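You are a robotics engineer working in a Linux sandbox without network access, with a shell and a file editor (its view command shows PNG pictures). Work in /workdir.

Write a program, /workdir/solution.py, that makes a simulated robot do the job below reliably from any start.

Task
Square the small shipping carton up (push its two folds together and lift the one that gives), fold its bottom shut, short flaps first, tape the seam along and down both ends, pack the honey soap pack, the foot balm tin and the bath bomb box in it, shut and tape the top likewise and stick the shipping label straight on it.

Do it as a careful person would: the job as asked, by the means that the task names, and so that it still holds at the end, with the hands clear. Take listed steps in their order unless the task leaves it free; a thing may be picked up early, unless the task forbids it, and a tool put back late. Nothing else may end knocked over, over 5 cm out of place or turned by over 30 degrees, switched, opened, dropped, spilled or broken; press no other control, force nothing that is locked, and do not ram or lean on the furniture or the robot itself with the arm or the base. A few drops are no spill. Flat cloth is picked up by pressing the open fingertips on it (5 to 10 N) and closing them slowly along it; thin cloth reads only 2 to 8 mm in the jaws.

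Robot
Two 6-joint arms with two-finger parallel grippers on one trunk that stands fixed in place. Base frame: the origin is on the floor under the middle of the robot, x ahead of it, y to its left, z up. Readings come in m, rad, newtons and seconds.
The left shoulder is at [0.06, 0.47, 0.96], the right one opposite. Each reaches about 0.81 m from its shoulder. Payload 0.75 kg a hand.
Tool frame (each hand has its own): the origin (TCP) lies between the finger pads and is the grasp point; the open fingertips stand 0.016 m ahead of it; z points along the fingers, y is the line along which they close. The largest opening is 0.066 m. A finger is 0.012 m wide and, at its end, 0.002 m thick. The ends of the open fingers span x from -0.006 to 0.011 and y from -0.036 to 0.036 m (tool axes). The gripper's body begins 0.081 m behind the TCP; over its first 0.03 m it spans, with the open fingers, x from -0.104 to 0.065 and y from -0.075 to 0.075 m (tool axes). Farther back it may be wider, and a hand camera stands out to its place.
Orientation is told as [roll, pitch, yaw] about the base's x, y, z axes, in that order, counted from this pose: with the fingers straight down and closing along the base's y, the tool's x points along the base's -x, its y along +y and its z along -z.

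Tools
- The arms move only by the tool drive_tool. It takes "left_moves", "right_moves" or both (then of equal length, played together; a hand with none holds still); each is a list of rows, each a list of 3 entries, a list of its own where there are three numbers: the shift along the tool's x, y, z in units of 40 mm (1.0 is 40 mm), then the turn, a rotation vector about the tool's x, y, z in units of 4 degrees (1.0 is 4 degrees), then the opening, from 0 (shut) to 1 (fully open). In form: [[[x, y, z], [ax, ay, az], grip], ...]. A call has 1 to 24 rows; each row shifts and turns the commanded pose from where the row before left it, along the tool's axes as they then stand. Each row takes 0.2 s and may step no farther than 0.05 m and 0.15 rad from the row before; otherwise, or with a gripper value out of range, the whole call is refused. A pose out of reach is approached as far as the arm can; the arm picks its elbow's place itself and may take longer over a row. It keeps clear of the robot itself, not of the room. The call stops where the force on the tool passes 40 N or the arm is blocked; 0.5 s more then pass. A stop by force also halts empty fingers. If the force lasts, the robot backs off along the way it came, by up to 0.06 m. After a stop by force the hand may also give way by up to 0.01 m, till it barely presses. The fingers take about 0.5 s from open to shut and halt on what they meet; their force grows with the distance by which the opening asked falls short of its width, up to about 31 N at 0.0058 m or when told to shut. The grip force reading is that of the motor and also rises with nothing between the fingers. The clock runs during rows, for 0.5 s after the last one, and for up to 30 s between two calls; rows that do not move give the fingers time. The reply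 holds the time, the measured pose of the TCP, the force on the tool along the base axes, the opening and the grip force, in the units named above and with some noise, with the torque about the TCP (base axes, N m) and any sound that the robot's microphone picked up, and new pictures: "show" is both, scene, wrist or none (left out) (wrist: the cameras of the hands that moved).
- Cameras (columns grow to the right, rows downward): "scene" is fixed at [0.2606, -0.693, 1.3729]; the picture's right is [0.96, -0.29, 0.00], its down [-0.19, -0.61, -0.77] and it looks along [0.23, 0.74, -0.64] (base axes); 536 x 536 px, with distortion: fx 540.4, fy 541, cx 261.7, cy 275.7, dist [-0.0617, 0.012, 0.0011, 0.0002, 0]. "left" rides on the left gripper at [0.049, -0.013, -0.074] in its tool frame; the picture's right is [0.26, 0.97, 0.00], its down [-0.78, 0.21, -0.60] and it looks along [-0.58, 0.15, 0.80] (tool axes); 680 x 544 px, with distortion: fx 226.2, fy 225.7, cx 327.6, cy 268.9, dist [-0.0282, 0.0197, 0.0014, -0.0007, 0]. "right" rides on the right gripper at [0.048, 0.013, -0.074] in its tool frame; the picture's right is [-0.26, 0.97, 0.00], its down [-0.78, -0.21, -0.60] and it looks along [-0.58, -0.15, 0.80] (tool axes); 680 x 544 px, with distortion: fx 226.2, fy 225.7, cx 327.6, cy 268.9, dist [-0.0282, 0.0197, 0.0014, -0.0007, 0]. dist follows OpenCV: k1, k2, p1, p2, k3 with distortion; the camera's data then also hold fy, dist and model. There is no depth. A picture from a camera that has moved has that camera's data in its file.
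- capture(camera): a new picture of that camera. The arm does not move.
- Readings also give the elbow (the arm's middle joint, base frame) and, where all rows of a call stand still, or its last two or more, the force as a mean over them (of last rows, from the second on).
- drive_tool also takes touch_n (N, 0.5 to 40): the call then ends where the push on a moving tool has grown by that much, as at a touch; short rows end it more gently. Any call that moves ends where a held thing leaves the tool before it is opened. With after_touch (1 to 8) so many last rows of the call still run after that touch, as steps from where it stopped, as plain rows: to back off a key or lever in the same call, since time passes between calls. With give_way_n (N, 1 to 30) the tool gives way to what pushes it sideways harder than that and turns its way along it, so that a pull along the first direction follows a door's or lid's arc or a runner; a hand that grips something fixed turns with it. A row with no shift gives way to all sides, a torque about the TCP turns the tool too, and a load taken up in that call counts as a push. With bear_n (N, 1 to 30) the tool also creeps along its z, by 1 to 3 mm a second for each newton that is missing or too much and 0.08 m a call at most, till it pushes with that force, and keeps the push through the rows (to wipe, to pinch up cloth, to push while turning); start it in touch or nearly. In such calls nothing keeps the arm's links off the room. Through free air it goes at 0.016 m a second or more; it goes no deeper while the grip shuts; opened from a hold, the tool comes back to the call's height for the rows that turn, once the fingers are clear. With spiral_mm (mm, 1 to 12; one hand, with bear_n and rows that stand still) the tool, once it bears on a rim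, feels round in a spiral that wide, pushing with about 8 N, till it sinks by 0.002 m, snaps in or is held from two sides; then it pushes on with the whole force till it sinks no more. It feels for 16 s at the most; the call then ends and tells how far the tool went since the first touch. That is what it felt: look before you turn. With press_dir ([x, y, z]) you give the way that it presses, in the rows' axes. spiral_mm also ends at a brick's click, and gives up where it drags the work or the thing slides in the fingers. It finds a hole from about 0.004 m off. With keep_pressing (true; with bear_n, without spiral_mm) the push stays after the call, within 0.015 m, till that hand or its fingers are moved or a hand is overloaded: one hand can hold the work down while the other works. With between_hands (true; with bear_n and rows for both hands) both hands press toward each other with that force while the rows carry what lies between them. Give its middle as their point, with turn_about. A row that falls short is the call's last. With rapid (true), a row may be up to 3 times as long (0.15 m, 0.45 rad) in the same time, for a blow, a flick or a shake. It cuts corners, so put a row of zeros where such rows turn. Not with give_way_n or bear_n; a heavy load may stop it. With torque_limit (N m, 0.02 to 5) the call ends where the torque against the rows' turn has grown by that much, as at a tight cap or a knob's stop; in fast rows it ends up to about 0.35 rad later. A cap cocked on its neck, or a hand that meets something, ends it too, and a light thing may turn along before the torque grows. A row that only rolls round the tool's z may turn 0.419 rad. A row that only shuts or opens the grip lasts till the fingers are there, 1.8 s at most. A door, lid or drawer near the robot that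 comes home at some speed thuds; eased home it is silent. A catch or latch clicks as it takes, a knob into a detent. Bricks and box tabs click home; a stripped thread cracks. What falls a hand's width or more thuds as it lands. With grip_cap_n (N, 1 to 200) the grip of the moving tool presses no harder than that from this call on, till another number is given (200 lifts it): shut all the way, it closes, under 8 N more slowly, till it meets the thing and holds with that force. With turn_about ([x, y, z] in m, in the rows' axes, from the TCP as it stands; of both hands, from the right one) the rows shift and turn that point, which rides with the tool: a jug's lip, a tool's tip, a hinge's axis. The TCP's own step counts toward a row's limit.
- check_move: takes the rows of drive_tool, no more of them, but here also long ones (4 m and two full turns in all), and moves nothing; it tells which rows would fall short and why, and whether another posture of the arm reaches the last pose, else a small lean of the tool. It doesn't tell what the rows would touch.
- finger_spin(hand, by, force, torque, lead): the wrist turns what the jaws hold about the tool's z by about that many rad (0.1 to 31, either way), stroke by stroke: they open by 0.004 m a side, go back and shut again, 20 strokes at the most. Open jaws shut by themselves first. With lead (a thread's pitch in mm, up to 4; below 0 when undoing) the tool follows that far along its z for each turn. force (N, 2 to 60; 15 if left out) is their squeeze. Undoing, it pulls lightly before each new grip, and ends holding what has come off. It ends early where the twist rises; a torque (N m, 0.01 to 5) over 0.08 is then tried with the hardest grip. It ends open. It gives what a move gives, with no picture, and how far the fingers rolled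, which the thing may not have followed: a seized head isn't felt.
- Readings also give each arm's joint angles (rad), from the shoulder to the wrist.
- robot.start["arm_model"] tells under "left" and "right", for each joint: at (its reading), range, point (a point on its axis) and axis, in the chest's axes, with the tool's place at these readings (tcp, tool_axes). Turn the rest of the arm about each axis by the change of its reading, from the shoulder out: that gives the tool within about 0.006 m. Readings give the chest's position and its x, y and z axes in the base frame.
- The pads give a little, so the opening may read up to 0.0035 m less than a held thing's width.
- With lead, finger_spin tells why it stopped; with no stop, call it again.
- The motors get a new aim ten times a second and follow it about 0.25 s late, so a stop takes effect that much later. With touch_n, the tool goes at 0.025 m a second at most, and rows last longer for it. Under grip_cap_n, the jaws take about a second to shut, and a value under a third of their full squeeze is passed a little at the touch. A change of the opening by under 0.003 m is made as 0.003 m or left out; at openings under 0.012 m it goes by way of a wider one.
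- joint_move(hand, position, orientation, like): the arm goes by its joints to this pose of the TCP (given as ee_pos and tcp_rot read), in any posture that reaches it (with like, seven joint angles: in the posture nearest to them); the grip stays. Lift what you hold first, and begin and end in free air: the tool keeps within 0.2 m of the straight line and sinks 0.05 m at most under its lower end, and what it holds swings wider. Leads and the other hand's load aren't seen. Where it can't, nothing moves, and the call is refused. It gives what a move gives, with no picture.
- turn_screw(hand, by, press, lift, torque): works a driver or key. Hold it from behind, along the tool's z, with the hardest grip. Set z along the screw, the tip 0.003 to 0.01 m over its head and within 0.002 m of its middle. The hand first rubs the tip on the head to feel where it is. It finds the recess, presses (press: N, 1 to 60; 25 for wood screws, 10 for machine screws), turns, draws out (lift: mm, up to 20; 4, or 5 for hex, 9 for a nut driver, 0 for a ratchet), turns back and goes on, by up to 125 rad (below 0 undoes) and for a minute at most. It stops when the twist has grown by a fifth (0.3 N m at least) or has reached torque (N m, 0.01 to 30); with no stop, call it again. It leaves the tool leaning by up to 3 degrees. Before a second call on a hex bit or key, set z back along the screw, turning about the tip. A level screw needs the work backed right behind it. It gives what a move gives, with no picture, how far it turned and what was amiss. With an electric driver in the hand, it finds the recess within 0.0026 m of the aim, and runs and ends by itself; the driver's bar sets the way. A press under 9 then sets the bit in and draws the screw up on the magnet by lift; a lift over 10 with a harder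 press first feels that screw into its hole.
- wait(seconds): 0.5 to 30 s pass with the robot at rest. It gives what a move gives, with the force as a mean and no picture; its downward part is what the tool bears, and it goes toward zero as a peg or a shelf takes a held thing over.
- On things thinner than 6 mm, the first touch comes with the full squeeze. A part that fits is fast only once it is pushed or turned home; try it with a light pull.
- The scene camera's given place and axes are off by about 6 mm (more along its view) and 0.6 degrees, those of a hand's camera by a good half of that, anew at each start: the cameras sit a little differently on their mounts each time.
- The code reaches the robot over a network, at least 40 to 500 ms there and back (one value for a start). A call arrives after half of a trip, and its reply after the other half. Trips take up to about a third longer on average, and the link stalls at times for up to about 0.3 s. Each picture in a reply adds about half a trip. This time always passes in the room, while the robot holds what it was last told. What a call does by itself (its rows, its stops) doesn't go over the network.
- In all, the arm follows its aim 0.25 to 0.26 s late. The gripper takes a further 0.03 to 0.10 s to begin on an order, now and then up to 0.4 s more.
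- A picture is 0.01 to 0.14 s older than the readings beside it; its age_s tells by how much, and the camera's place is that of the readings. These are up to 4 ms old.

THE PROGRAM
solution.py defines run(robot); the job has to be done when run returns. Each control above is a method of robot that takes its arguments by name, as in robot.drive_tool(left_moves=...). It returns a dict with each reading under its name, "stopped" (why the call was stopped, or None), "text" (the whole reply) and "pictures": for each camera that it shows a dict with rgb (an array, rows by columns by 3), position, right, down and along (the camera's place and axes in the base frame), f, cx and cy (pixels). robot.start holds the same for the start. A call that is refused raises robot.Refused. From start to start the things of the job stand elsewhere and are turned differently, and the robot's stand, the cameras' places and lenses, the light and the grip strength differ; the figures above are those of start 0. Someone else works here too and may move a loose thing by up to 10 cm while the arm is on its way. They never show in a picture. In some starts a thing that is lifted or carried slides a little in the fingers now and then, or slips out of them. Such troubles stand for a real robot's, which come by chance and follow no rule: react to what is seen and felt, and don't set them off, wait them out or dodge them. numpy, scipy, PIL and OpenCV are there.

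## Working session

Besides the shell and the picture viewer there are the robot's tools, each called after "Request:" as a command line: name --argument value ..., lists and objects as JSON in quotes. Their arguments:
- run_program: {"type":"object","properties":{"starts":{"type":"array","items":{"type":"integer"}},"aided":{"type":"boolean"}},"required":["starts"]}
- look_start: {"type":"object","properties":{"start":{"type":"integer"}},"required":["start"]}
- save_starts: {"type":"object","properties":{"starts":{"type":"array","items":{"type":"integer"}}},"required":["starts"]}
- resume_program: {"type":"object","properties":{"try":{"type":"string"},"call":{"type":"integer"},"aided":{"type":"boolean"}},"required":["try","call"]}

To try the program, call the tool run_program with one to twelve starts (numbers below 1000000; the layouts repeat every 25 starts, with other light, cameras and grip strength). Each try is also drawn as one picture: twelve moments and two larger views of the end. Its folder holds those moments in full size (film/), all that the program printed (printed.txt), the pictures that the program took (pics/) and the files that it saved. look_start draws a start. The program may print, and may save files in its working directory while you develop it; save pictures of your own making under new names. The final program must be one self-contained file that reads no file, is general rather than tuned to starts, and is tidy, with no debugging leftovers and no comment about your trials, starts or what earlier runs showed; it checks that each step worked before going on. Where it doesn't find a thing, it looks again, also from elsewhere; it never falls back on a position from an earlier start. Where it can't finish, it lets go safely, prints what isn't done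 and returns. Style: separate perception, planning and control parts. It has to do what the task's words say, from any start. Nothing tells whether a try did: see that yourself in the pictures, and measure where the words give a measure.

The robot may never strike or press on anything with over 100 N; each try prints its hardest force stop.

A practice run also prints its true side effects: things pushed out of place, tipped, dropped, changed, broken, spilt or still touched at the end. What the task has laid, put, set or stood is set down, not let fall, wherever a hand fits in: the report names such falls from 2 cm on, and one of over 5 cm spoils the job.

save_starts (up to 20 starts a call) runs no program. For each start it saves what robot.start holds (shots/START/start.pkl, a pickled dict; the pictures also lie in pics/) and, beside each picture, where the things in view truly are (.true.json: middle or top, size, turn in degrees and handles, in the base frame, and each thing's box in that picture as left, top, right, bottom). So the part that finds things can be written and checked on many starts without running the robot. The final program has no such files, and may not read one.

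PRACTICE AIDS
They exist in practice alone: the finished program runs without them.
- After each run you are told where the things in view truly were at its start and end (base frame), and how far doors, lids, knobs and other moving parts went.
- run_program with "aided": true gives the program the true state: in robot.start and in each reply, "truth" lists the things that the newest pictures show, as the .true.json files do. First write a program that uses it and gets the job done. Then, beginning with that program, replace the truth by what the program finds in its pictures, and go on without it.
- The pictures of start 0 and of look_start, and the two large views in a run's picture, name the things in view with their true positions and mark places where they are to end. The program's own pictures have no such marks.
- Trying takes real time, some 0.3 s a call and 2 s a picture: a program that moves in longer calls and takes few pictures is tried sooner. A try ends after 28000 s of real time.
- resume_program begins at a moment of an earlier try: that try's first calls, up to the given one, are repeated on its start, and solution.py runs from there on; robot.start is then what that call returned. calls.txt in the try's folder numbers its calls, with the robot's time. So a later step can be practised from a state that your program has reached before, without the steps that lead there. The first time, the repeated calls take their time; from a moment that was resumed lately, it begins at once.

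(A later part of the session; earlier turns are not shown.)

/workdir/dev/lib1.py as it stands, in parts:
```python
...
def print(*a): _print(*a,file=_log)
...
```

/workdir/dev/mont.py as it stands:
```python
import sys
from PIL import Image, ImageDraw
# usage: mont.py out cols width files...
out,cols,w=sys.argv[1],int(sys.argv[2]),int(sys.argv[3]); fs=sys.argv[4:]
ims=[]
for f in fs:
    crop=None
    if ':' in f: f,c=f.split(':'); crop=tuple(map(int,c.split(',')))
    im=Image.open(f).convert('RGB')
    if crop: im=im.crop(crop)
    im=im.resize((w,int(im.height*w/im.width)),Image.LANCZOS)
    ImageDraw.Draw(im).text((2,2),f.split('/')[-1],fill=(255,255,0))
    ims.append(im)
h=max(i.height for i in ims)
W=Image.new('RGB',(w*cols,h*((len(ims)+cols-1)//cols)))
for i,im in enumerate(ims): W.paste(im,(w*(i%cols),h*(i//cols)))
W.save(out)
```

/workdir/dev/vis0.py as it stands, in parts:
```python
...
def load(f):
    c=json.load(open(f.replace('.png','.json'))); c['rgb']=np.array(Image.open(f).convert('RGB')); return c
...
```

View /tmp/a.png

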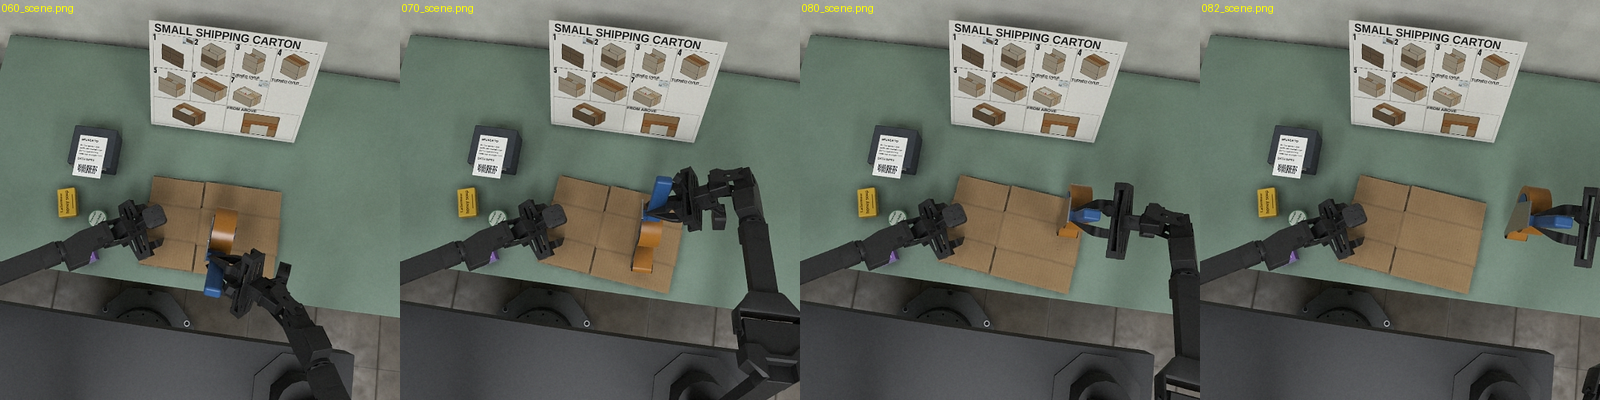

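```bash
cd /workdir; ls; ls runs; cat dev/lib0.py dev/lib1.py dev/show.sh dev/vis0.py
```

```text
dev
pics
runs
shots
solution.py
start0
002_start1
004_start3
005_start3
006_start2
007_start2
008_start2
009_start2
010_start2
011_start2
012_start2
013_start2
014_start2
import numpy as np, time, os, sys, json, pickle
from scipy.spatial.transform import Rotation as Rot
R0=np.diag([-1.,1.,-1.])
def rot(v): return Rot.from_rotvec(v).as_matrix()
def rv(R): return Rot.from_matrix(R).as_rotvec()
def rpy(a): return Rot.from_euler('xyz',a).as_matrix()@R0
def unit(v):
    v=np.asarray(v,float); return v/np.linalg.norm(v)
def frame(z,x=None,y=None):
    z=unit(z)
    if x is not None:
        x=np.asarray(x,float); x=unit(x-z*(x@z)); y=np.cross(z,x)
    else:
        y=np.asarray(y,float); y=unit(y-z*(y@z)); x=np.cross(y,z)
    return np.stack([x,y,z],1)
class Bot:
    def __init__(s,robot):
        s.r=robot; s.last=robot.start
        s.cmd={h:s.meas(h) for h in ('left','right')}
        s.g={'left':1.,'right':1.}
    def meas(s,h): return np.array(s.last[h+'_ee_pos']),rpy(s.last[h+'_tcp_rot'])
    def go(s,step=0.03,astep=0.12,hold=0,kw={},**tg):
        n=1
        for h,t in tg.items():
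            p,R=s.cmd[h]
            n=max(n,int(np.ceil(np.linalg.norm(np.array(t[0])-p)/step)),int(np.ceil(np.linalg.norm(rv(R.T@t[1]))/astep)))
        rows={}
        for h,t in tg.items():
            p,R=s.cmd[h]; w=rv(R.T@t[1]); d=(np.array(t[0])-p)/n
            if len(t)>2: s.g[h]=t[2]
            rows[h]=[]
            for i in range(n):
                Ri=R@rot(w*i/n)
                rows[h].append([(Ri.T@d/0.04).tolist(),(np.degrees(w/n)/4).tolist(),s.g[h]])
            rows[h]+=[[[0,0,0],[0,0,0],s.g[h]]]*hold
            s.cmd[h]=(np.array(t[0],float),t[1])
        for i in range(0,n+hold,24):
            s.last=s.r.drive_tool(**{h+'_moves':r[i:i+24] for h,r in rows.items()},**kw)
            if s.last['stopped']: print('STOP',s.last['stopped']); break
        for h in tg:
            p,R=s.meas(h)
            print(h,'t=%.1f'%s.last['time'],'cmd',s.cmd[h][0].round(4),'err mm',((p-s.cmd[h][0])*1e3).round(1),'deg',np.degrees(rv(R@s.cmd[h][1].T)).round(1),'F',s.last[h+'_ft_force'],'q',s.last[h+'_joint angles'])
        return s.last
SIGN={'left':-1,'right':1}
LO=np.array([-3.05433,-1.81514,0.03491,-3.05433,-1.8326,-3.05433]); HI=np.array([3.05433,1.22173,3.10669,3.05433,2.19911,3.05433])
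def Rz(a): c,s=np.cos(a),np.sin(a); return np.array([[c,-s,0],[s,c,0],[0,0,1.]])
def Ry(a): c,s=np.cos(a),np.sin(a); return np.array([[c,0,s],[0,1.,0],[-s,0,c]])
def Rx(a): c,s=np.cos(a),np.sin(a); return np.array([[1.,0,0],[0,c,-s],[0,s,c]])
def shoulder(h): return np.array([0.06,-0.47*SIGN[h],0.96])
def fk(h,q):
    s=SIGN[h]; A=Rz(s*q[0]); B=A@Ry(q[1]+q[2])
    w=shoulder(h)+A@Ry(q[1])@[0.0596,0,0.3]+B@[0,0,0.3]
    R=B@Rz(s*q[3])@Ry(q[4])@Rz(s*q[5])
    return w+0.2*R[:,2],R
def ik_all(h,p,R):
    s=SIGN[h]; w=np.asarray(p)-0.2*R[:,2]-shoulder(h)
    a=np.arctan2(w[1],w[0]); r=np.hypot(w[0],w[1]); d=np.hypot(r,w[2])
    L1=np.hypot(.0596,.3);L2=.3; off=np.arctan2(.0596,.3)
    c=(d*d-L1*L1-L2*L2)/(2*L1*L2)
    if abs(c)>1: return []
    e=np.arccos(c); q2=e+off
    q1=np.arctan2(r,w[2])-np.arctan2(L2*np.sin(e),L1+L2*np.cos(e))-off
    M=(Rz(a)@Ry(q1+q2)).T@R
    out=[]
    for sg in (1,-1):
        b=sg*np.arccos(np.clip(M[2,2],-1,1))
        q3=np.arctan2(sg*M[1,2],sg*M[0,2]); q5=np.arctan2(sg*M[2,1],-sg*M[2,0])
        q=np.array([s*a,q1,q2,s*q3,b,s*q5])
        if (q>=LO).all() and (q<=HI).all(): out.append(q)
    return out
def q6(r,h): q=r[h+'_joint angles']; return np.array([q[0],q[1],q[3],q[4],q[5],q[6]])
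def q7(q): return [float(x) for x in (q[0],q[1],0,q[2],q[3],q[4],q[5])]
CAMP={'left':np.array([0.049,-0.013,-0.074]),'right':np.array([0.048,0.013,-0.074])}
CAMZ={'left':unit([-0.58,0.15,0.80]),'right':unit([-0.58,-0.15,0.80])}
def to_rpy(R): return Rot.from_matrix(R@R0.T).as_euler('xyz').tolist()
def jmove(b,h,p,R,like=None):
    kw={} if like is None else {'like':q7(like)}
    b.last=b.r.joint_move(hand=h,position=[float(x) for x in p],orientation=to_rpy(R),**kw)
    b.cmd[h]=(np.array(p,float),R)
    pm,Rm=b.meas(h)
    print('J',h,'t=%.1f'%b.last['time'],b.last['stopped'],'err mm',((pm-p)*1e3).round(1),'deg',np.degrees(rv(Rm@R.T)).round(1),b.last[h+'_joint angles'])
def truth(r):
    return {t['name'].replace('small shipping carton','C').strip():t for t in r.get('truth',[])}
from lib0 import *
import lib0
_log=open('log.txt','a',buffering=1)
_print=print
def print(*a): _print(*a,file=_log)
lib0.print=print
np.set_printoptions(precision=4,suppress=True,linewidth=200)
def slerp(Ra,Rb,t): return Ra@rot(rv(Ra.T@Rb)*t)
def cstate(r):
    T=truth(r); o=[]
    if 'C' in T: c=T['C']; o.append(f"C{c['centre']} y{c['yaw']} t{c['tilt']}")
    for k,t in sorted(T.items()):
        if k.startswith('C ') and 'now' in t: o.append(''.join(w[0] for w in k.split()[1:]).replace('bbf','Bb').replace('btf','Bt').replace('fbf','Fb').replace('ftf','Ft').replace('lbf','Lb').replace('ltf','Lt').replace('rbf','Rb').replace('rtf','Rt')+'=%.0f'%t['now'])
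    return ' '.join(o)
def records(f):
    with open(f,'rb') as fh:
        while True:
            try: yield pickle.load(fh)
            except EOFError: return
class Bot1(Bot):
    def __init__(s,robot):
        super().__init__(robot)
        st=robot.start
        if st['time']>0:
            import glob
            for f in sorted(glob.glob('/workdir/runs/*/data.pkl'),reverse=True):
                hit=[r for r in records(f) if -0.051<st['time']-r[2]['time']<2.0 and np.allclose(r[2]['right_ee_pos'],st['right_ee_pos'],atol=1e-3) and np.allclose(r[2]['left_ee_pos'],st['left_ee_pos'],atol=1e-3)]
                if hit:
                    r=hit[-1]; s.cmd=r[1]
                    if len(r)>3: s.g=r[3]
                    print('restored',f,r[0]); break
            else: raise RuntimeError('not restored')
    def path(s,wps,step=0.02,astep=0.1,hold=0,tag='',**kw):
        """wps: list of dict hand->(p,R[,g]); straight pieces between them"""
        hands=sorted({h for w in wps for h in w})
        rows={h:[] for h in hands}; poses={h:[] for h in hands}
        for w in wps:
            n=1
            for h,t in w.items():
                p,R=s.cmd[h]
                n=max(n,int(np.ceil(np.linalg.norm(np.array(t[0])-p)/step-1e-6)),int(np.ceil(np.linalg.norm(rv(R.T@t[1]))/astep-1e-6)))
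            for h in hands:
                p,R=s.cmd[h]; t=w.get(h,(p,R))
                wv=rv(R.T@t[1]); d=(np.array(t[0])-p)/n
                if len(t)>2: s.g[h]=float(t[2])
                for i in range(n):
                    Ri=R@rot(wv*i/n)
                    rows[h].append([(Ri.T@d/0.04).tolist(),(np.degrees(wv/n)/4).tolist(),s.g[h]])
                    poses[h].append((p+d*(i+1),R@rot(wv*(i+1)/n)))
                    if not ik_all(h,*poses[h][-1]): print('  NO IK',h,poses[h][-1][0])
                s.cmd[h]=(np.array(t[0],float),t[1])
        for h in hands: rows[h]+=[[[0,0,0],[0,0,0],s.g[h]]]*hold
        N=len(rows[hands[0]])
        for i in range(0,N,24):
            s.last=s.r.drive_tool(**{h+'_moves':r[i:i+24] for h,r in rows.items()},**kw)
            if s.last['stopped']:
                print('STOP',s.last['stopped'][:90])
                for h in hands: s.cmd[h]=s.meas(h)
                break
        s.report(hands,tag)
        return s.last
    def report(s,hands,tag=''):
        with open('data.pkl','ab') as f: pickle.dump((tag,dict(s.cmd),{k:v for k,v in s.last.items() if k!='pictures'},dict(s.g)),f)
        o=f"[{tag}] t={s.last['time']:.0f}"
        for h in hands:
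            p,R=s.meas(h)
            o+=f" {h[0].upper()}{p.round(3)} e{((p-s.cmd[h][0])*1e3).round(0)} F{np.round(s.last[h+'_ft_force'],0)} w{s.last[h+'_grip_width']*1e3:.0f}"
        cs=cstate(s.last)
        if cs!=getattr(s,'cs',''): o+='\n      '+cs
        s.cs=cs; print(o)
        extra=[k for k in s.last if not k.startswith(('left','right','chest','stopped')) and k not in('stopped','text','time','truth','pictures')]
        for k in extra: print('     *',k,s.last[k])
    def to(s,tag='',step=0.02,astep=0.1,hold=0,kw={},**tg): return s.path([tg],step,astep,hold,tag,**kw)
    def by(s,tag='',step=0.02,hold=0,kw={},**d):
        return s.path([{h:(s.cmd[h][0]+np.array(v[:3]),s.cmd[h][1])+tuple(v[3:]) for h,v in d.items()}],step,0.1,hold,tag,**kw)
    def jm(s,h,p,R,like=None):
        sol=ik_all(h,p,R)
        if like is None and sol:
            q=q6(s.last,h); like=min(sol,key=lambda a:np.abs(a-q).sum())
        jmove(s,h,np.array(p,float),R,like)
        with open('data.pkl','ab') as f: pickle.dump(('jm',dict(s.cmd),{k:v for k,v in s.last.items() if k!='pictures'},dict(s.g)),f)
    def cap(s,c):
        r=s.r.capture(camera=c); cs=cstate(r)
        if cs!=getattr(s,'cs',''): print('   cap',cs)
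        s.cs=cs
        return r
def aim(az,el,roll=0):
    """fingers point along azimuth az, el below the horizon (deg); roll 0: hand camera below"""
    return Rz(np.radians(az))@Ry(np.radians(90+el))@Rz(np.radians(roll))
#!/bin/bash
# show.sh [cols width n_last pattern]: log of the newest run and a montage of its pictures
cd /workdir; R=$(ls -d runs/* | tail -1); echo $R
[ -z "$NOLOG" ] && cut -c1-${CUT:-200} $R/log.txt | tail -${TAIL:-60}
F=$(ls $R/pics/*${4}*.png | grep -v /000_ | tail -${3:-6})
[ -n "$F" ] && python3 dev/mont.py /tmp/a.png ${1:-3} ${2:-420} $F
true
import numpy as np, cv2, json
from PIL import Image
def load(f):
    c=json.load(open(f.replace('.png','.json'))); c['rgb']=np.array(Image.open(f).convert('RGB')); return c
def project(c,P):
    P=np.asarray(P,float)-np.array(c['position'])
    z=P@np.array(c['along']); x=P@np.array(c['right'])/z; y=P@np.array(c['down'])/z
    k1,k2,p1,p2,k3=c['dist']; r2=x*x+y*y; g=1+r2*(k1+r2*(k2+r2*k3))
    u=c['f']*(x*g+2*p1*x*y+p2*(r2+2*x*x))+c['cx']; v=c['fy']*(y*g+p1*(r2+2*y*y)+2*p2*x*y)+c['cy']
    return np.stack([np.where(z>0,u,-1e4),v],-1)
def ortho(c,x0,x1,y0,y1,z,res=0.001,grid=0.01):
    xs=np.arange(x1,x0,-res); ys=np.arange(y1,y0,-res)
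    X,Y=np.meshgrid(xs,ys,indexing='ij')
    uv=project(c,np.stack([X,Y,np.full_like(X,z)],-1)).astype(np.float32)
    im=cv2.remap(c['rgb'],uv[...,0],uv[...,1],cv2.INTER_CUBIC)
    if grid:
        for x in np.arange(np.ceil(x0/grid)*grid,x1,grid):
            r=int(round((x1-x)/res)); cv2.putText(im,'%.2f'%x,(0,r),0,0.35,(255,255,0))
            for y in np.arange(np.ceil(y0/grid)*grid,y1,grid):
                cv2.circle(im,(int(round((y1-y)/res)),r),1,(255,255,0),-1)
        for y in np.arange(np.ceil(y0/grid)*grid,y1,grid*2):
            cv2.putText(im,'%.2f'%y,(int(round((y1-y)/res))-15,10),0,0.35,(255,255,0))
    return im
```

View /workdir/start0/pics/000_scene.png

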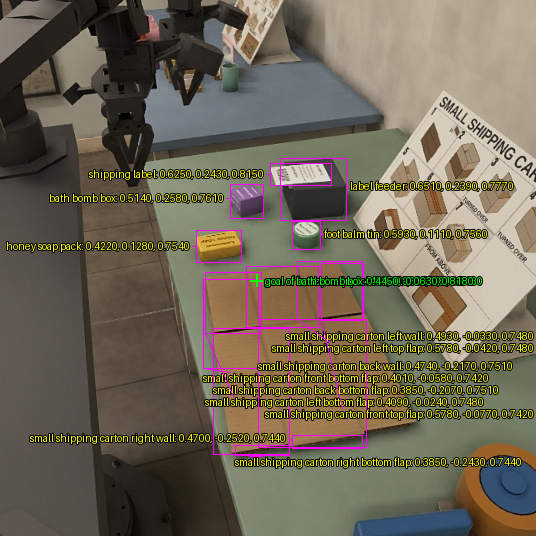

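```bash
cd /workdir; python3 - <<'E'
import json
d=json.load(open('shots/2/pics/000_scene.true.json'))
for t in (d if isinstance(d,list) else d['things']): print(json.dumps(t)[:330])
E
cat runs/008_start2/log.txt | cut -c1-220 | head -60; ls runs/008_start2 runs/008_start2/pics; cat solution.py
```

```text
{"name": "small shipping carton", "centre": [0.445, -0.145, 0.742], "size": [0.22, 0.101, 0.004], "yaw": -90.0, "tilt": 0, "foot_top_z": [0.74, 0.743]}
{"name": "honey soap pack", "centre": [0.461, 0.181, 0.754], "size": [0.08, 0.05, 0.028], "yaw": 15.0, "tilt": 0, "foot_top_z": [0.74, 0.768], "box": [77, 251, 106, 293]}
{"name": "small shipping carton inside", "top": [0.4, -0.145, 0.818], "size": [0.208, 0.138], "yaw": -90.0}
{"name": "foot balm tin", "centre": [0.426, 0.086, 0.756], "size": [0.054, 0.054, 0.031], "yaw": -16.0, "tilt": 0, "foot_top_z": [0.74, 0.771], "box": [118, 280, 146, 308]}
{"name": "bath bomb box", "centre": [0.329, 0.103, 0.761], "size": [0.052, 0.052, 0.042], "yaw": 121.0, "tilt": 0, "foot_top_z": [0.74, 0.782], "box": [95, 323, 133, 358]}
{"name": "shipping label", "centre": [0.585, 0.125, 0.815], "size": [0.076, 0.114, 0.0], "yaw": -90.0, "tilt": 0, "foot_top_z": [0.814, 0.816], "box": [97, 180, 144, 239]}
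{"name": "small shipping carton left bottom flap", "centre": [0.36, -0.11, 0.748], "handles": [[0.33, -0.134, 0.749]], "moves": "turns", "axis": [0.0, -1.0, 0.03], "pivot": [0.398, -0.11, 0.748], "now": 0.0, "shut_open": [90.0, 0.0], "box": [187, 317, 259, 355]}
{"name": "small shipping carton front bottom flap", "centre": [0.356, -0.145, 0.742], "handles": [[0.326, -0.109, 0.742]], "moves": "turns", "axis": [0.0, 1.0, 0.0], "pivot": [0.394, -0.145, 0.742], "now": 0.0, "shut_open": [90.0, 0.0]}
{"name": "small shipping carton back bottom flap", "centre": [0.356, -0.295, 0.751], "handles": [[0.326, -0.331, 0.751]], "moves": "turns", "axis": [0.0, -1.0, 0.0], "pivot": [0.394, -0.295, 0.751], "now": 0.0, "shut_open": [90.0, 0.0], "box": [262, 329, 367, 381]}
{"name": "small shipping carton left wall", "centre": [0.445, -0.11, 0.748], "moves": "turns", "axis": [-1.0, 0.0, 0.0], "pivot": [0.445, -0.185, 0.749], "now": 2.0, "shut_open": [90.0, 0.0], "box": [188, 271, 263, 327]}
{"name": "small shipping carton back wall", "centre": [0.445, -0.295, 0.751], "moves": "turns", "axis": [-1.0, 0.0, 0.0], "pivot": [0.445, -0.405, 0.749], "now": 178.0, "shut_open": [90.0, 0.0], "box": [260, 280, 374, 344]}
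{"name": "label feeder", "centre": [0.611, 0.125, 0.777], "size": [0.12, 0.118, 0.075], "yaw": -90.0, "tilt": 0, "foot_top_z": [0.74, 0.815], "box": [90, 167, 164, 235]}
{"name": "small shipping carton left top flap", "centre": [0.53, -0.11, 0.748], "handles": [[0.56, -0.11, 0.748]], "moves": "turns", "axis": [0.0, 1.0, -0.03], "pivot": [0.492, -0.11, 0.748], "now": 0.0, "shut_open": [90.0, 0.0], "box": [198, 237, 271, 277]}
{"name": "small shipping carton front top flap", "centre": [0.534, -0.145, 0.742], "handles": [[0.564, -0.145, 0.742]], "moves": "turns", "axis": [0.0, -1.0, 0.0], "pivot": [0.496, -0.145, 0.742], "now": 0.0, "shut_open": [90.0, 0.0], "box": [204, 236, 274, 271]}
{"name": "small shipping carton back top flap", "centre": [0.534, -0.295, 0.751], "handles": [[0.564, -0.295, 0.751]], "moves": "turns", "axis": [0.0, 1.0, 0.0], "pivot": [0.496, -0.295, 0.751], "now": 0.0, "shut_open": [90.0, 0.0], "box": [270, 245, 375, 294]}
J left t=2.1 None err mm [ -6.2   3.6 -13. ] deg [ 1.6  1.3 -0. ] [0.826, 0.873, 0.0, 0.848, 0.248, 1.208, -0.808]
J right t=5.3 None err mm [-1.8  0.3 -3.3] deg [-0.4  0.7  0.1] [-0.194, 0.325, 0.0, 1.885, 0.646, 1.166, -2.096]
[down] t=7 L[ 0.44  -0.009  0.773] e[-5.  3. -8.] F[-0.  1.  0.] w66 R[ 0.442 -0.432  0.778] e[-3.  0. -2.] F[0. 0. 2.] w66
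      C[0.445, -0.145, 0.742] y-90.0 t0 Bb=0 Bt=0 bw=178 Fb=0 Ft=0 Lb=0 Lt=0 lw=2
STOP stopped in row 5 (left hand): the force on the tool changed by as much as was asked; the c
[touchL] t=9 L[ 0.44  -0.008  0.757] e[0. 0. 0.] F[-0. -0.  4.] w66
STOP stopped in row 7 (right hand): the force on the tool changed by as much as was asked; the 
[touchR] t=11 R[ 0.441 -0.432  0.755] e[0. 0. 0.] F[-2. -1.  5.] w66
[in] t=13 L[ 0.442 -0.026  0.759] e[2. 2. 4.] F[-2.  4.  1.] w66 R[ 0.444 -0.416  0.755] e[ 3. -4. -1.] F[ 0. -0. -0.] w66
      C[0.445, -0.144, 0.742] y-90.0 t0 Bb=0 Bt=0 bw=178 Fb=0 Ft=0 Lb=0 Lt=0 lw=2
[push] t=15 R[ 0.444 -0.415  0.755] e[  4. -18.  -1.] F[-3. -7.  7.] w65
      C[0.446, -0.143, 0.742] y-91.0 t0 Bb=0 Bt=0 bw=178 Fb=0 Ft=0 Lb=0 Lt=0 lw=2
[push] t=17 R[ 0.448 -0.408  0.755] e[  7. -26.  -1.] F[ -3. -12.   6.] w66
      C[0.449, -0.137, 0.742] y-91.0 t0 Bb=0 Bt=0 bw=178 Fb=0 Ft=0 Lb=0 Lt=0 lw=2
[arc5] t=18 R[ 0.447 -0.405  0.763] e[  6. -24.  -6.] F[  1. -10.  -1.] w66
      C[0.451, -0.134, 0.743] y-92.0 t1 Bb=0 Bt=0 bw=177 Fb=0 Ft=0 Lb=0 Lt=0 lw=3
[arc10] t=20 R[ 0.448 -0.405  0.776] e[  8. -25.  -6.] F[  1. -11.  -0.] w66
      C[0.451, -0.134, 0.746] y-92.0 t2 Bb=0 Bt=0 bw=176 Fb=0 Ft=0 Lb=0 Lt=0 lw=4
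[arc20] t=22 R[ 0.448 -0.397  0.802] e[  7. -24.  -6.] F[  1. -10.  -0.] w66
      C[0.451, -0.134, 0.742] y-92.0 t0 Bb=0 Bt=0 bw=160 Fb=0 Ft=0 Lb=0 Lt=0 lw=20
[arc30] t=24 R[ 0.448 -0.386  0.826] e[  7. -24.  -5.] F[  1. -11.   3.] w66
      C[0.451, -0.135, 0.742] y-92.0 t0 Bb=0 Bt=0 bw=150 Fb=0 Ft=0 Lb=0 Lt=0 lw=30
[arc45] t=26 R[ 0.448 -0.359  0.861] e[  7. -21.  -1.] F[ -1. -10.   6.] w66
      C[0.451, -0.136, 0.742] y-92.0 t0 Bb=0 Bt=0 bw=132 Fb=0 Ft=0 Lb=0 Lt=0 lw=48
   cap C[0.451, -0.136, 0.742] y-92.0 t0 Bt=0 bw=132 Fb=0 Ft=0 Lb=0 Lt=0 lw=48 Rb=-0 Rt=-0 rw=48
[tilt] t=29 L[ 0.44  -0.018  0.769] e[ -0.   6. -16.] F[ 2.  2. -2.] w66 R[ 0.446 -0.332  0.882] e[ 6. -4.  3.] F[ 0. -2.  2.] w66
      C[0.444, -0.14, 0.751] y-90.0 t5 Bt=0 bw=112 Fb=0 Ft=0 Lb=0 Lt=0 lw=68 Rb=-0 Rt=-0 rw=68
[on] t=31 R[ 0.446 -0.307  0.884] e[ 6. -3.  2.] F[ 0. -2.  1.] w66
      C[0.445, -0.14, 0.752] y-90.0 t5 Bt=0 bw=100 Fb=0 Ft=0 Lb=0 Lt=0 lw=80 Rb=-0 Rt=-0 rw=80
[on] t=33 R[ 0.446 -0.257  0.876] e[ 5. -5.  0.] F[-1. -1.  2.] w66
      C[0.445, -0.14, 0.752] y-90.0 t6 Bt=0 bw=81 Fb=0 Ft=0 Lb=0 Lt=0 lw=99 Rb=-0 Rt=-0 rw=99
[back] t=35 R[ 0.444 -0.283  0.876] e[ 4. -1. -0.] F[-0. -1.  0.] w66
      C[0.444, -0.141, 0.753] y-90.0 t5 Bt=0 bw=92 Fb=0 Ft=0 Lb=0 Lt=0 lw=88 Rb=-0 Rt=-0 rw=88
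[back] t=37 R[ 0.442 -0.312  0.876] e[2. 0. 0.] F[-0. -0.  1.] w66
      C[0.442, -0.142, 0.755] y-92.0 t4 Bt=0 bw=105 Fb=0 Ft=0 Lb=0 Lt=0 lw=75 Rb=-0 Rt=-0 rw=75
[back] t=39 R[ 0.442 -0.359  0.878] e[1. 3. 2.] F[-1.  1.  1.] w66
      C[0.441, -0.142, 0.742] y-90.0 t0 Bb=0 Bt=0 bw=139 Ft=1 Lb=0 Lt=0 lw=41 Rb=-0 Rt=-0 rw=41
runs/008_start2:
calls.txt
data.pkl
film
film.png
log.txt
pics
printed.txt
solution.py

runs/008_start2/pics:
000_left.json
000_left.png
000_right.json
000_right.png
000_scene.json
000_scene.png
009_scene.json
009_scene.png
015_scene.json
015_scene.png
020_scene.json
020_scene.png
022_scene.json
022_scene.png
025_scene.json
025_scene.png
026_right.json
026_right.png
031_scene.json
031_scene.png
import os,sys,time
sys.path.insert(0,'/workdir/dev')
from lib1 import *
def run(robot):
    b=Bot1(robot)
    def gs():
        g=truth(b.last).get('blue tape gun'); 
        if g: print('   ',g['centre'],g['tilt'],g['foot_top_z'],'M',b.last['right_moment'],b.last['right_mean force'])
    # gun frame in tool
    R=aim(-90,140); G=np.array([[0,0,-1],[1,0,0],[0,-1,0.]]).T
    TG=R.T@G; off=np.array([0.197,-0.033,0.0])
    def pose(roller,lean):
        Gl=Ry(np.radians(-lean))@G
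        return np.array(roller)-Gl@off,Gl@TG.T
    b.by('up',right=[0,0,0.05],step=0.02)
    for lean,x0,x1,y in ((40,0.54,0.44,-0.23),(-25,0.46,0.36,-0.3),(10,0.36,0.46,-0.36)):
        b.to('lean',right=pose([x0,y,0.80],lean),hold=2); gs()
        b.by('tg',right=[0,0,-0.07],step=0.005,kw=dict(touch_n=5))
        b.by('press',right=[0,0,-0.012],step=0.005,hold=4); gs()
        for i in range(2):
            b.by('draw',right=[(x1-x0)/2,0,0],step=0.005,hold=2); gs()
        b.by('up',right=[0,0,0.05],step=0.008,hold=2); gs()
        b.cap('scene')
    b.by('away',right=[0,-0.12,0.03],step=0.01,hold=2); gs()
    b.cap('scene')
```

```bash
cd /workdir; cat /tmp/tab.py; python3 /tmp/tab.py | cut -c1-250
```

```text
import json,glob,pickle
names={}
for s in range(25):
    T={}
    for c in ('scene','left','right'):
        for t in json.load(open(f'shots/{s}/pics/000_{c}.true.json'))['things']:
            T[t['name']]=t
    d=pickle.load(open(f'shots/{s}/start.pkl','rb'))
    for n,t in T.items(): names.setdefault(n,[]).append((s,t))
    def f(n):
        t=T.get(n)
        return '-' if not t else f"{t['centre'][0]:.3f},{t['centre'][1]:.3f},{t.get('yaw',0):.0f}"
    tg=[n for n in T if 'tape' in n]
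    print(s,'C',f('small shipping carton'),f('small shipping carton back wall'),T.get('small shipping carton inside',{}).get('size'),T['honey soap pack']['foot_top_z'][0] if 'honey soap pack' in T else None,'|G',[f(n) for n in tg if 'yaw' in T[n] and 'centre' in T[n]],'|L',f('shipping label'),'|s',f('honey soap pack'),'|t',f('foot balm tin'),'|b',f('bath bomb box'),'cam',d['pictures']['scene']['position'].round(2),d['pictures']['scene']['f'])
for n,l in names.items(): print(n,len(l),l[0][1] if 'carton' not in n else '')
0 C 0.489,-0.068,-96 0.474,-0.217,0 [0.208, 0.138] 0.74 |G [] |L 0.625,0.243,-98 |s 0.422,0.128,-180 |t 0.593,0.111,-70 |b 0.514,0.258,99 cam [ 0.26 -0.69  1.37] 540.4
1 C - 0.432,-0.371,0 [0.208, 0.138] 0.74 |G [] |L 0.585,0.075,-90 |s 0.479,0.144,-164 |t 0.449,0.007,46 |b 0.363,0.075,100 cam [ 0.13 -0.76  1.43] 498.6
2 C 0.445,-0.145,-90 0.445,-0.295,0 [0.208, 0.138] 0.74 |G [] |L 0.585,0.125,-90 |s 0.461,0.181,15 |t 0.426,0.086,-16 |b 0.329,0.103,121 cam [ 0.31 -0.19  1.76] 494.3
3 C 0.489,-0.165,-86 0.499,-0.315,0 [0.208, 0.138] 0.74 |G ['0.506,-0.556,-4'] |L 0.641,0.100,-63 |s 0.432,0.169,175 |t 0.309,0.027,12 |b 0.416,0.016,128 cam [ 0.28 -0.27  1.77] 509.0
4 C 0.441,-0.173,-83 0.460,-0.322,0 [0.208, 0.138] 0.74 |G ['0.554,-0.596,5'] |L 0.561,0.109,-102 |s 0.434,0.201,27 |t 0.610,-0.058,176 |b 0.452,0.019,-149 cam [0.25 0.04 1.83] 495.5
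5 C 0.416,-0.253,-110 0.365,-0.394,0 [0.208, 0.138] 0.74 |G [] |L 0.572,0.047,-107 |s 0.484,-0.078,-1 |t 0.418,0.122,-98 |b 0.357,-0.032,17 cam [0.09 0.15 2.07] 679.9
6 C 0.390,-0.249,-65 0.452,-0.385,0 [0.208, 0.138] 0.74 |G ['0.494,-0.592,-2'] |L 0.603,0.062,-99 |s 0.405,0.117,-91 |t 0.579,-0.127,-105 |b 0.397,-0.058,-100 cam [ 0.21 -0.05  1.81] 579.5
7 C 0.393,-0.236,-84 0.408,-0.385,0 [0.208, 0.138] 0.74 |G ['0.501,-0.560,-12'] |L 0.568,0.092,-87 |s 0.350,-0.011,-73 |t 0.442,0.138,-98 |b 0.453,0.040,22 cam [-0.01 -0.18  2.01] 679.9
8 C 0.437,-0.221,-99 0.414,-0.369,0 [0.208, 0.138] 0.74 |G ['0.613,-0.618,4'] |L 0.580,0.115,-87 |s 0.460,0.146,117 |t 0.528,-0.024,-78 |b 0.337,0.000,-60 cam [ 0.15 -0.17  1.74] 597.1
9 C 0.511,-0.163,-112 0.456,-0.302,0 [0.208, 0.138] 0.74 |G [] |L 0.596,0.081,-68 |s 0.459,0.250,117 |t 0.479,0.039,-75 |b 0.565,0.243,146 cam [0.16 0.77 1.69] 679.9
10 C 0.348,-0.210,-77 0.381,-0.356,0 [0.208, 0.138] 0.74 |G ['0.420,-0.632,7'] |L 0.495,0.053,-93 |s 0.281,0.097,72 |t 0.549,-0.169,134 |b 0.386,0.113,51 cam [ 0.17 -0.15  1.75] 543.8
11 C 0.308,-0.136,-69 0.363,-0.276,0 [0.208, 0.138] 0.74 |G [] |L 0.536,0.133,-87 |s 0.302,0.186,66 |t 0.411,0.065,78 |b 0.399,0.168,129 cam [-0.13 -0.17  2.02] 679.9
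12 C - 0.445,-0.295,0 [0.208, 0.138] 0.74 |G [] |L 0.585,0.125,-90 |s 0.385,0.106,3 |t 0.340,0.031,69 |b 0.366,0.178,-86 cam [ 0.33 -0.32  1.74] 526.5
13 C - 0.407,-0.306,0 [0.208, 0.138] 0.74 |G [] |L 0.535,0.212,-93 |s 0.395,0.269,-20 |t 0.383,0.039,147 |b 0.485,0.061,40 cam [ 0.14 -0.23  1.76] 615.6
14 C 0.335,-0.177,-91 0.332,-0.327,0 [0.208, 0.138] 0.74 |G ['0.489,-0.536,5'] |L 0.553,0.100,-72 |s 0.343,0.198,47 |t 0.526,-0.030,-90 |b 0.361,0.015,-120 cam [ 0.06 -0.1   1.74] 588.2
15 C 0.510,-0.153,-95 0.496,-0.302,0 [0.208, 0.138] 0.74 |G [] |L 0.585,0.125,-90 |s 0.471,0.200,155 |t 0.486,0.040,83 |b 0.318,0.090,85 cam [ 0.29 -0.03  1.74] 602.1
16 C 0.384,-0.177,-75 0.423,-0.321,0 [0.208, 0.138] 0.74 |G ['0.503,-0.479,20'] |L 0.559,0.199,-126 |s 0.380,0.146,56 |t 0.399,0.015,31 |b 0.575,-0.165,-1 cam [0.27 0.19 1.73] 497.2
17 C 0.384,-0.078,-105 0.346,-0.223,0 [0.208, 0.138] 0.74 |G [] |L 0.527,0.173,-91 |s 0.411,0.216,-53 |t 0.562,0.058,4 |b 0.279,0.129,-89 cam [0.   0.11 2.02] 679.9
18 C 0.453,-0.266,-23 0.591,-0.324,0 [0.208, 0.138] 0.74 |G [] |L 0.572,-0.024,-101 |s 0.423,0.132,119 |t 0.374,-0.065,-134 |b 0.379,0.036,95 cam [ 0.28 -0.05  1.76] 512.4
19 C 0.416,-0.154,-103 0.383,-0.300,0 [0.208, 0.138] 0.74 |G [] |L 0.538,0.065,-104 |s 0.427,0.233,-160 |t 0.281,0.182,-169 |b 0.349,0.082,51 cam [0.28 0.16 1.72] 511.4
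20 C 0.484,-0.137,-91 0.481,-0.287,0 [0.208, 0.138] 0.74 |G [] |L 0.638,0.168,-94 |s 0.511,0.233,-38 |t 0.496,0.086,97 |b 0.411,0.114,-94 cam [0.24 0.38 1.89] 653.8
21 C 0.483,-0.086,-72 0.529,-0.229,0 [0.208, 0.138] 0.74 |G [] |L 0.616,0.242,-80 |s 0.493,0.230,92 |t 0.580,0.115,-29 |b 0.450,0.118,-85 cam [ 0.3  -0.24  1.71] 637.0
22 C 0.360,-0.250,-73 0.404,-0.393,0 [0.208, 0.138] 0.74 |G [] |L 0.527,0.004,-93 |s 0.302,0.173,-173 |t 0.417,0.165,135 |b 0.330,0.012,-98 cam [ 0.   -0.09  2.09] 679.9
23 C - 0.291,-0.418,0 [0.208, 0.138] 0.74 |G ['0.435,-0.573,8'] |L 0.508,-0.089,-77 |s 0.324,0.055,82 |t 0.443,0.112,151 |b 0.415,-0.082,15 cam [0.08 0.08 1.93] 403.8
24 C 0.495,-0.095,-90 0.495,-0.245,0 [0.208, 0.138] 0.74 |G [] |L 0.635,0.175,-90 |s 0.468,0.212,178 |t 0.471,0.292,-18 |b 0.580,0.068,89 cam [0.25 0.4  1.91] 626.8
small shipping carton 21 
honey soap pack 25 {'name': 'honey soap pack', 'centre': [0.422, 0.128, 0.754], 'size': [0.08, 0.05, 0.028], 'yaw': -180.0, 'tilt': 0, 'foot_top_z': [0.74, 0.768], 'box': [476, 165, 524, 223]}
small shipping carton inside 25 
foot balm tin 25 {'name': 'foot balm tin', 'centre': [0.593, 0.111, 0.756], 'size': [0.054, 0.054, 0.031], 'yaw': -70.0, 'tilt': 0, 'foot_top_z': [0.74, 0.771]}
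bath bomb box 25 {'name': 'bath bomb box', 'centre': [0.514, 0.258, 0.761], 'size': [0.052, 0.052, 0.042], 'yaw': 99.0, 'tilt': 0, 'foot_top_z': [0.74, 0.782], 'box': [551, 203, 617, 240]}
shipping label 25 {'name': 'shipping label', 'centre': [0.625, 0.243, 0.815], 'size': [0.076, 0.114, 0.0], 'yaw': -98.0, 'tilt': 0, 'foot_top_z': [0.814, 0.816], 'box': [535, 316, 552, 320]}
small shipping carton front bottom flap 24 
small shipping carton back bottom flap 25 
small shipping carton left bottom flap 24 
label feeder 19 {'name': 'label feeder', 'centre': [0.651, 0.239, 0.777], 'size': [0.12, 0.118, 0.075], 'yaw': -98.0, 'tilt': 0, 'foot_top_z': [0.74, 0.815], 'box': [509, 312, 559, 328]}
small shipping carton right bottom flap 2 
small shipping carton left wall 24 
small shipping carton back wall 25 
small shipping carton right wall 2 
small shipping carton left top flap 25 
small shipping carton front top flap 25 
small shipping carton back top flap 22 
blue tape gun 9 {'name': 'blue tape gun', 'centre': [0.506, -0.556, 0.769], 'size': [0.307, 0.125, 0.058], 'yaw': -4.0, 'tilt': 0, 'foot_top_z': [0.74, 0.798], 'handles': [[0.411, -0.567, 0.769]], 'box': [72, 85, 250, 307]}
leaflet 8 {'name': 'leaflet', 'centre': [0.803, -0.29, 0.873], 'size': [0.42, 0.193, 0.265], 'yaw': -85.0, 'tilt': 0, 'foot_top_z': [0.74, 1.005], 'box': [281, 255, 607, 499]}
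short divider 4 {'name': 'short divider', 'centre': [0.525, 0.92, 0.762], 'size': [0.003, 0.054, 0.034], 'yaw': -90.0, 'tilt': 0, 'foot_top_z': [0.745, 0.779]}
bamboo wall panel 3 {'name': 'bamboo wall panel', 'centre': [0.525, 1.0, 0.773], 'size': [0.008, 0.11, 0.056], 'yaw': -90.0, 'tilt': 0, 'foot_top_z': [0.745, 0.801]}
green brush cup 1 {'name': 'green brush cup', 'centre': [0.5, 0.795, 0.777], 'size': [0.05, 0.05, 0.075], 'yaw': -90.0, 'tilt': 0, 'foot_top_z': [0.74, 0.815]}
long slotted block 1 {'name': 'long slotted block', 'centre': [0.375, 0.905, 0.747], 'size': [0.21, 0.07, 0.015], 'yaw': -90.0, 'tilt': 0, 'foot_top_z': [0.74, 0.755]}
```

```bash
cd /workdir; python3 dev/mont.py /tmp/a.png 3 420 runs/008_start2/pics/0{09,15,20,22,25,31}_scene.png; ls pics; ls shots/3/pics
```

```text
000_left.json
000_left.png
000_left.true.json
000_right.json
000_right.png
000_right.true.json
000_scene.json
000_scene.png
000_scene.true.json
```

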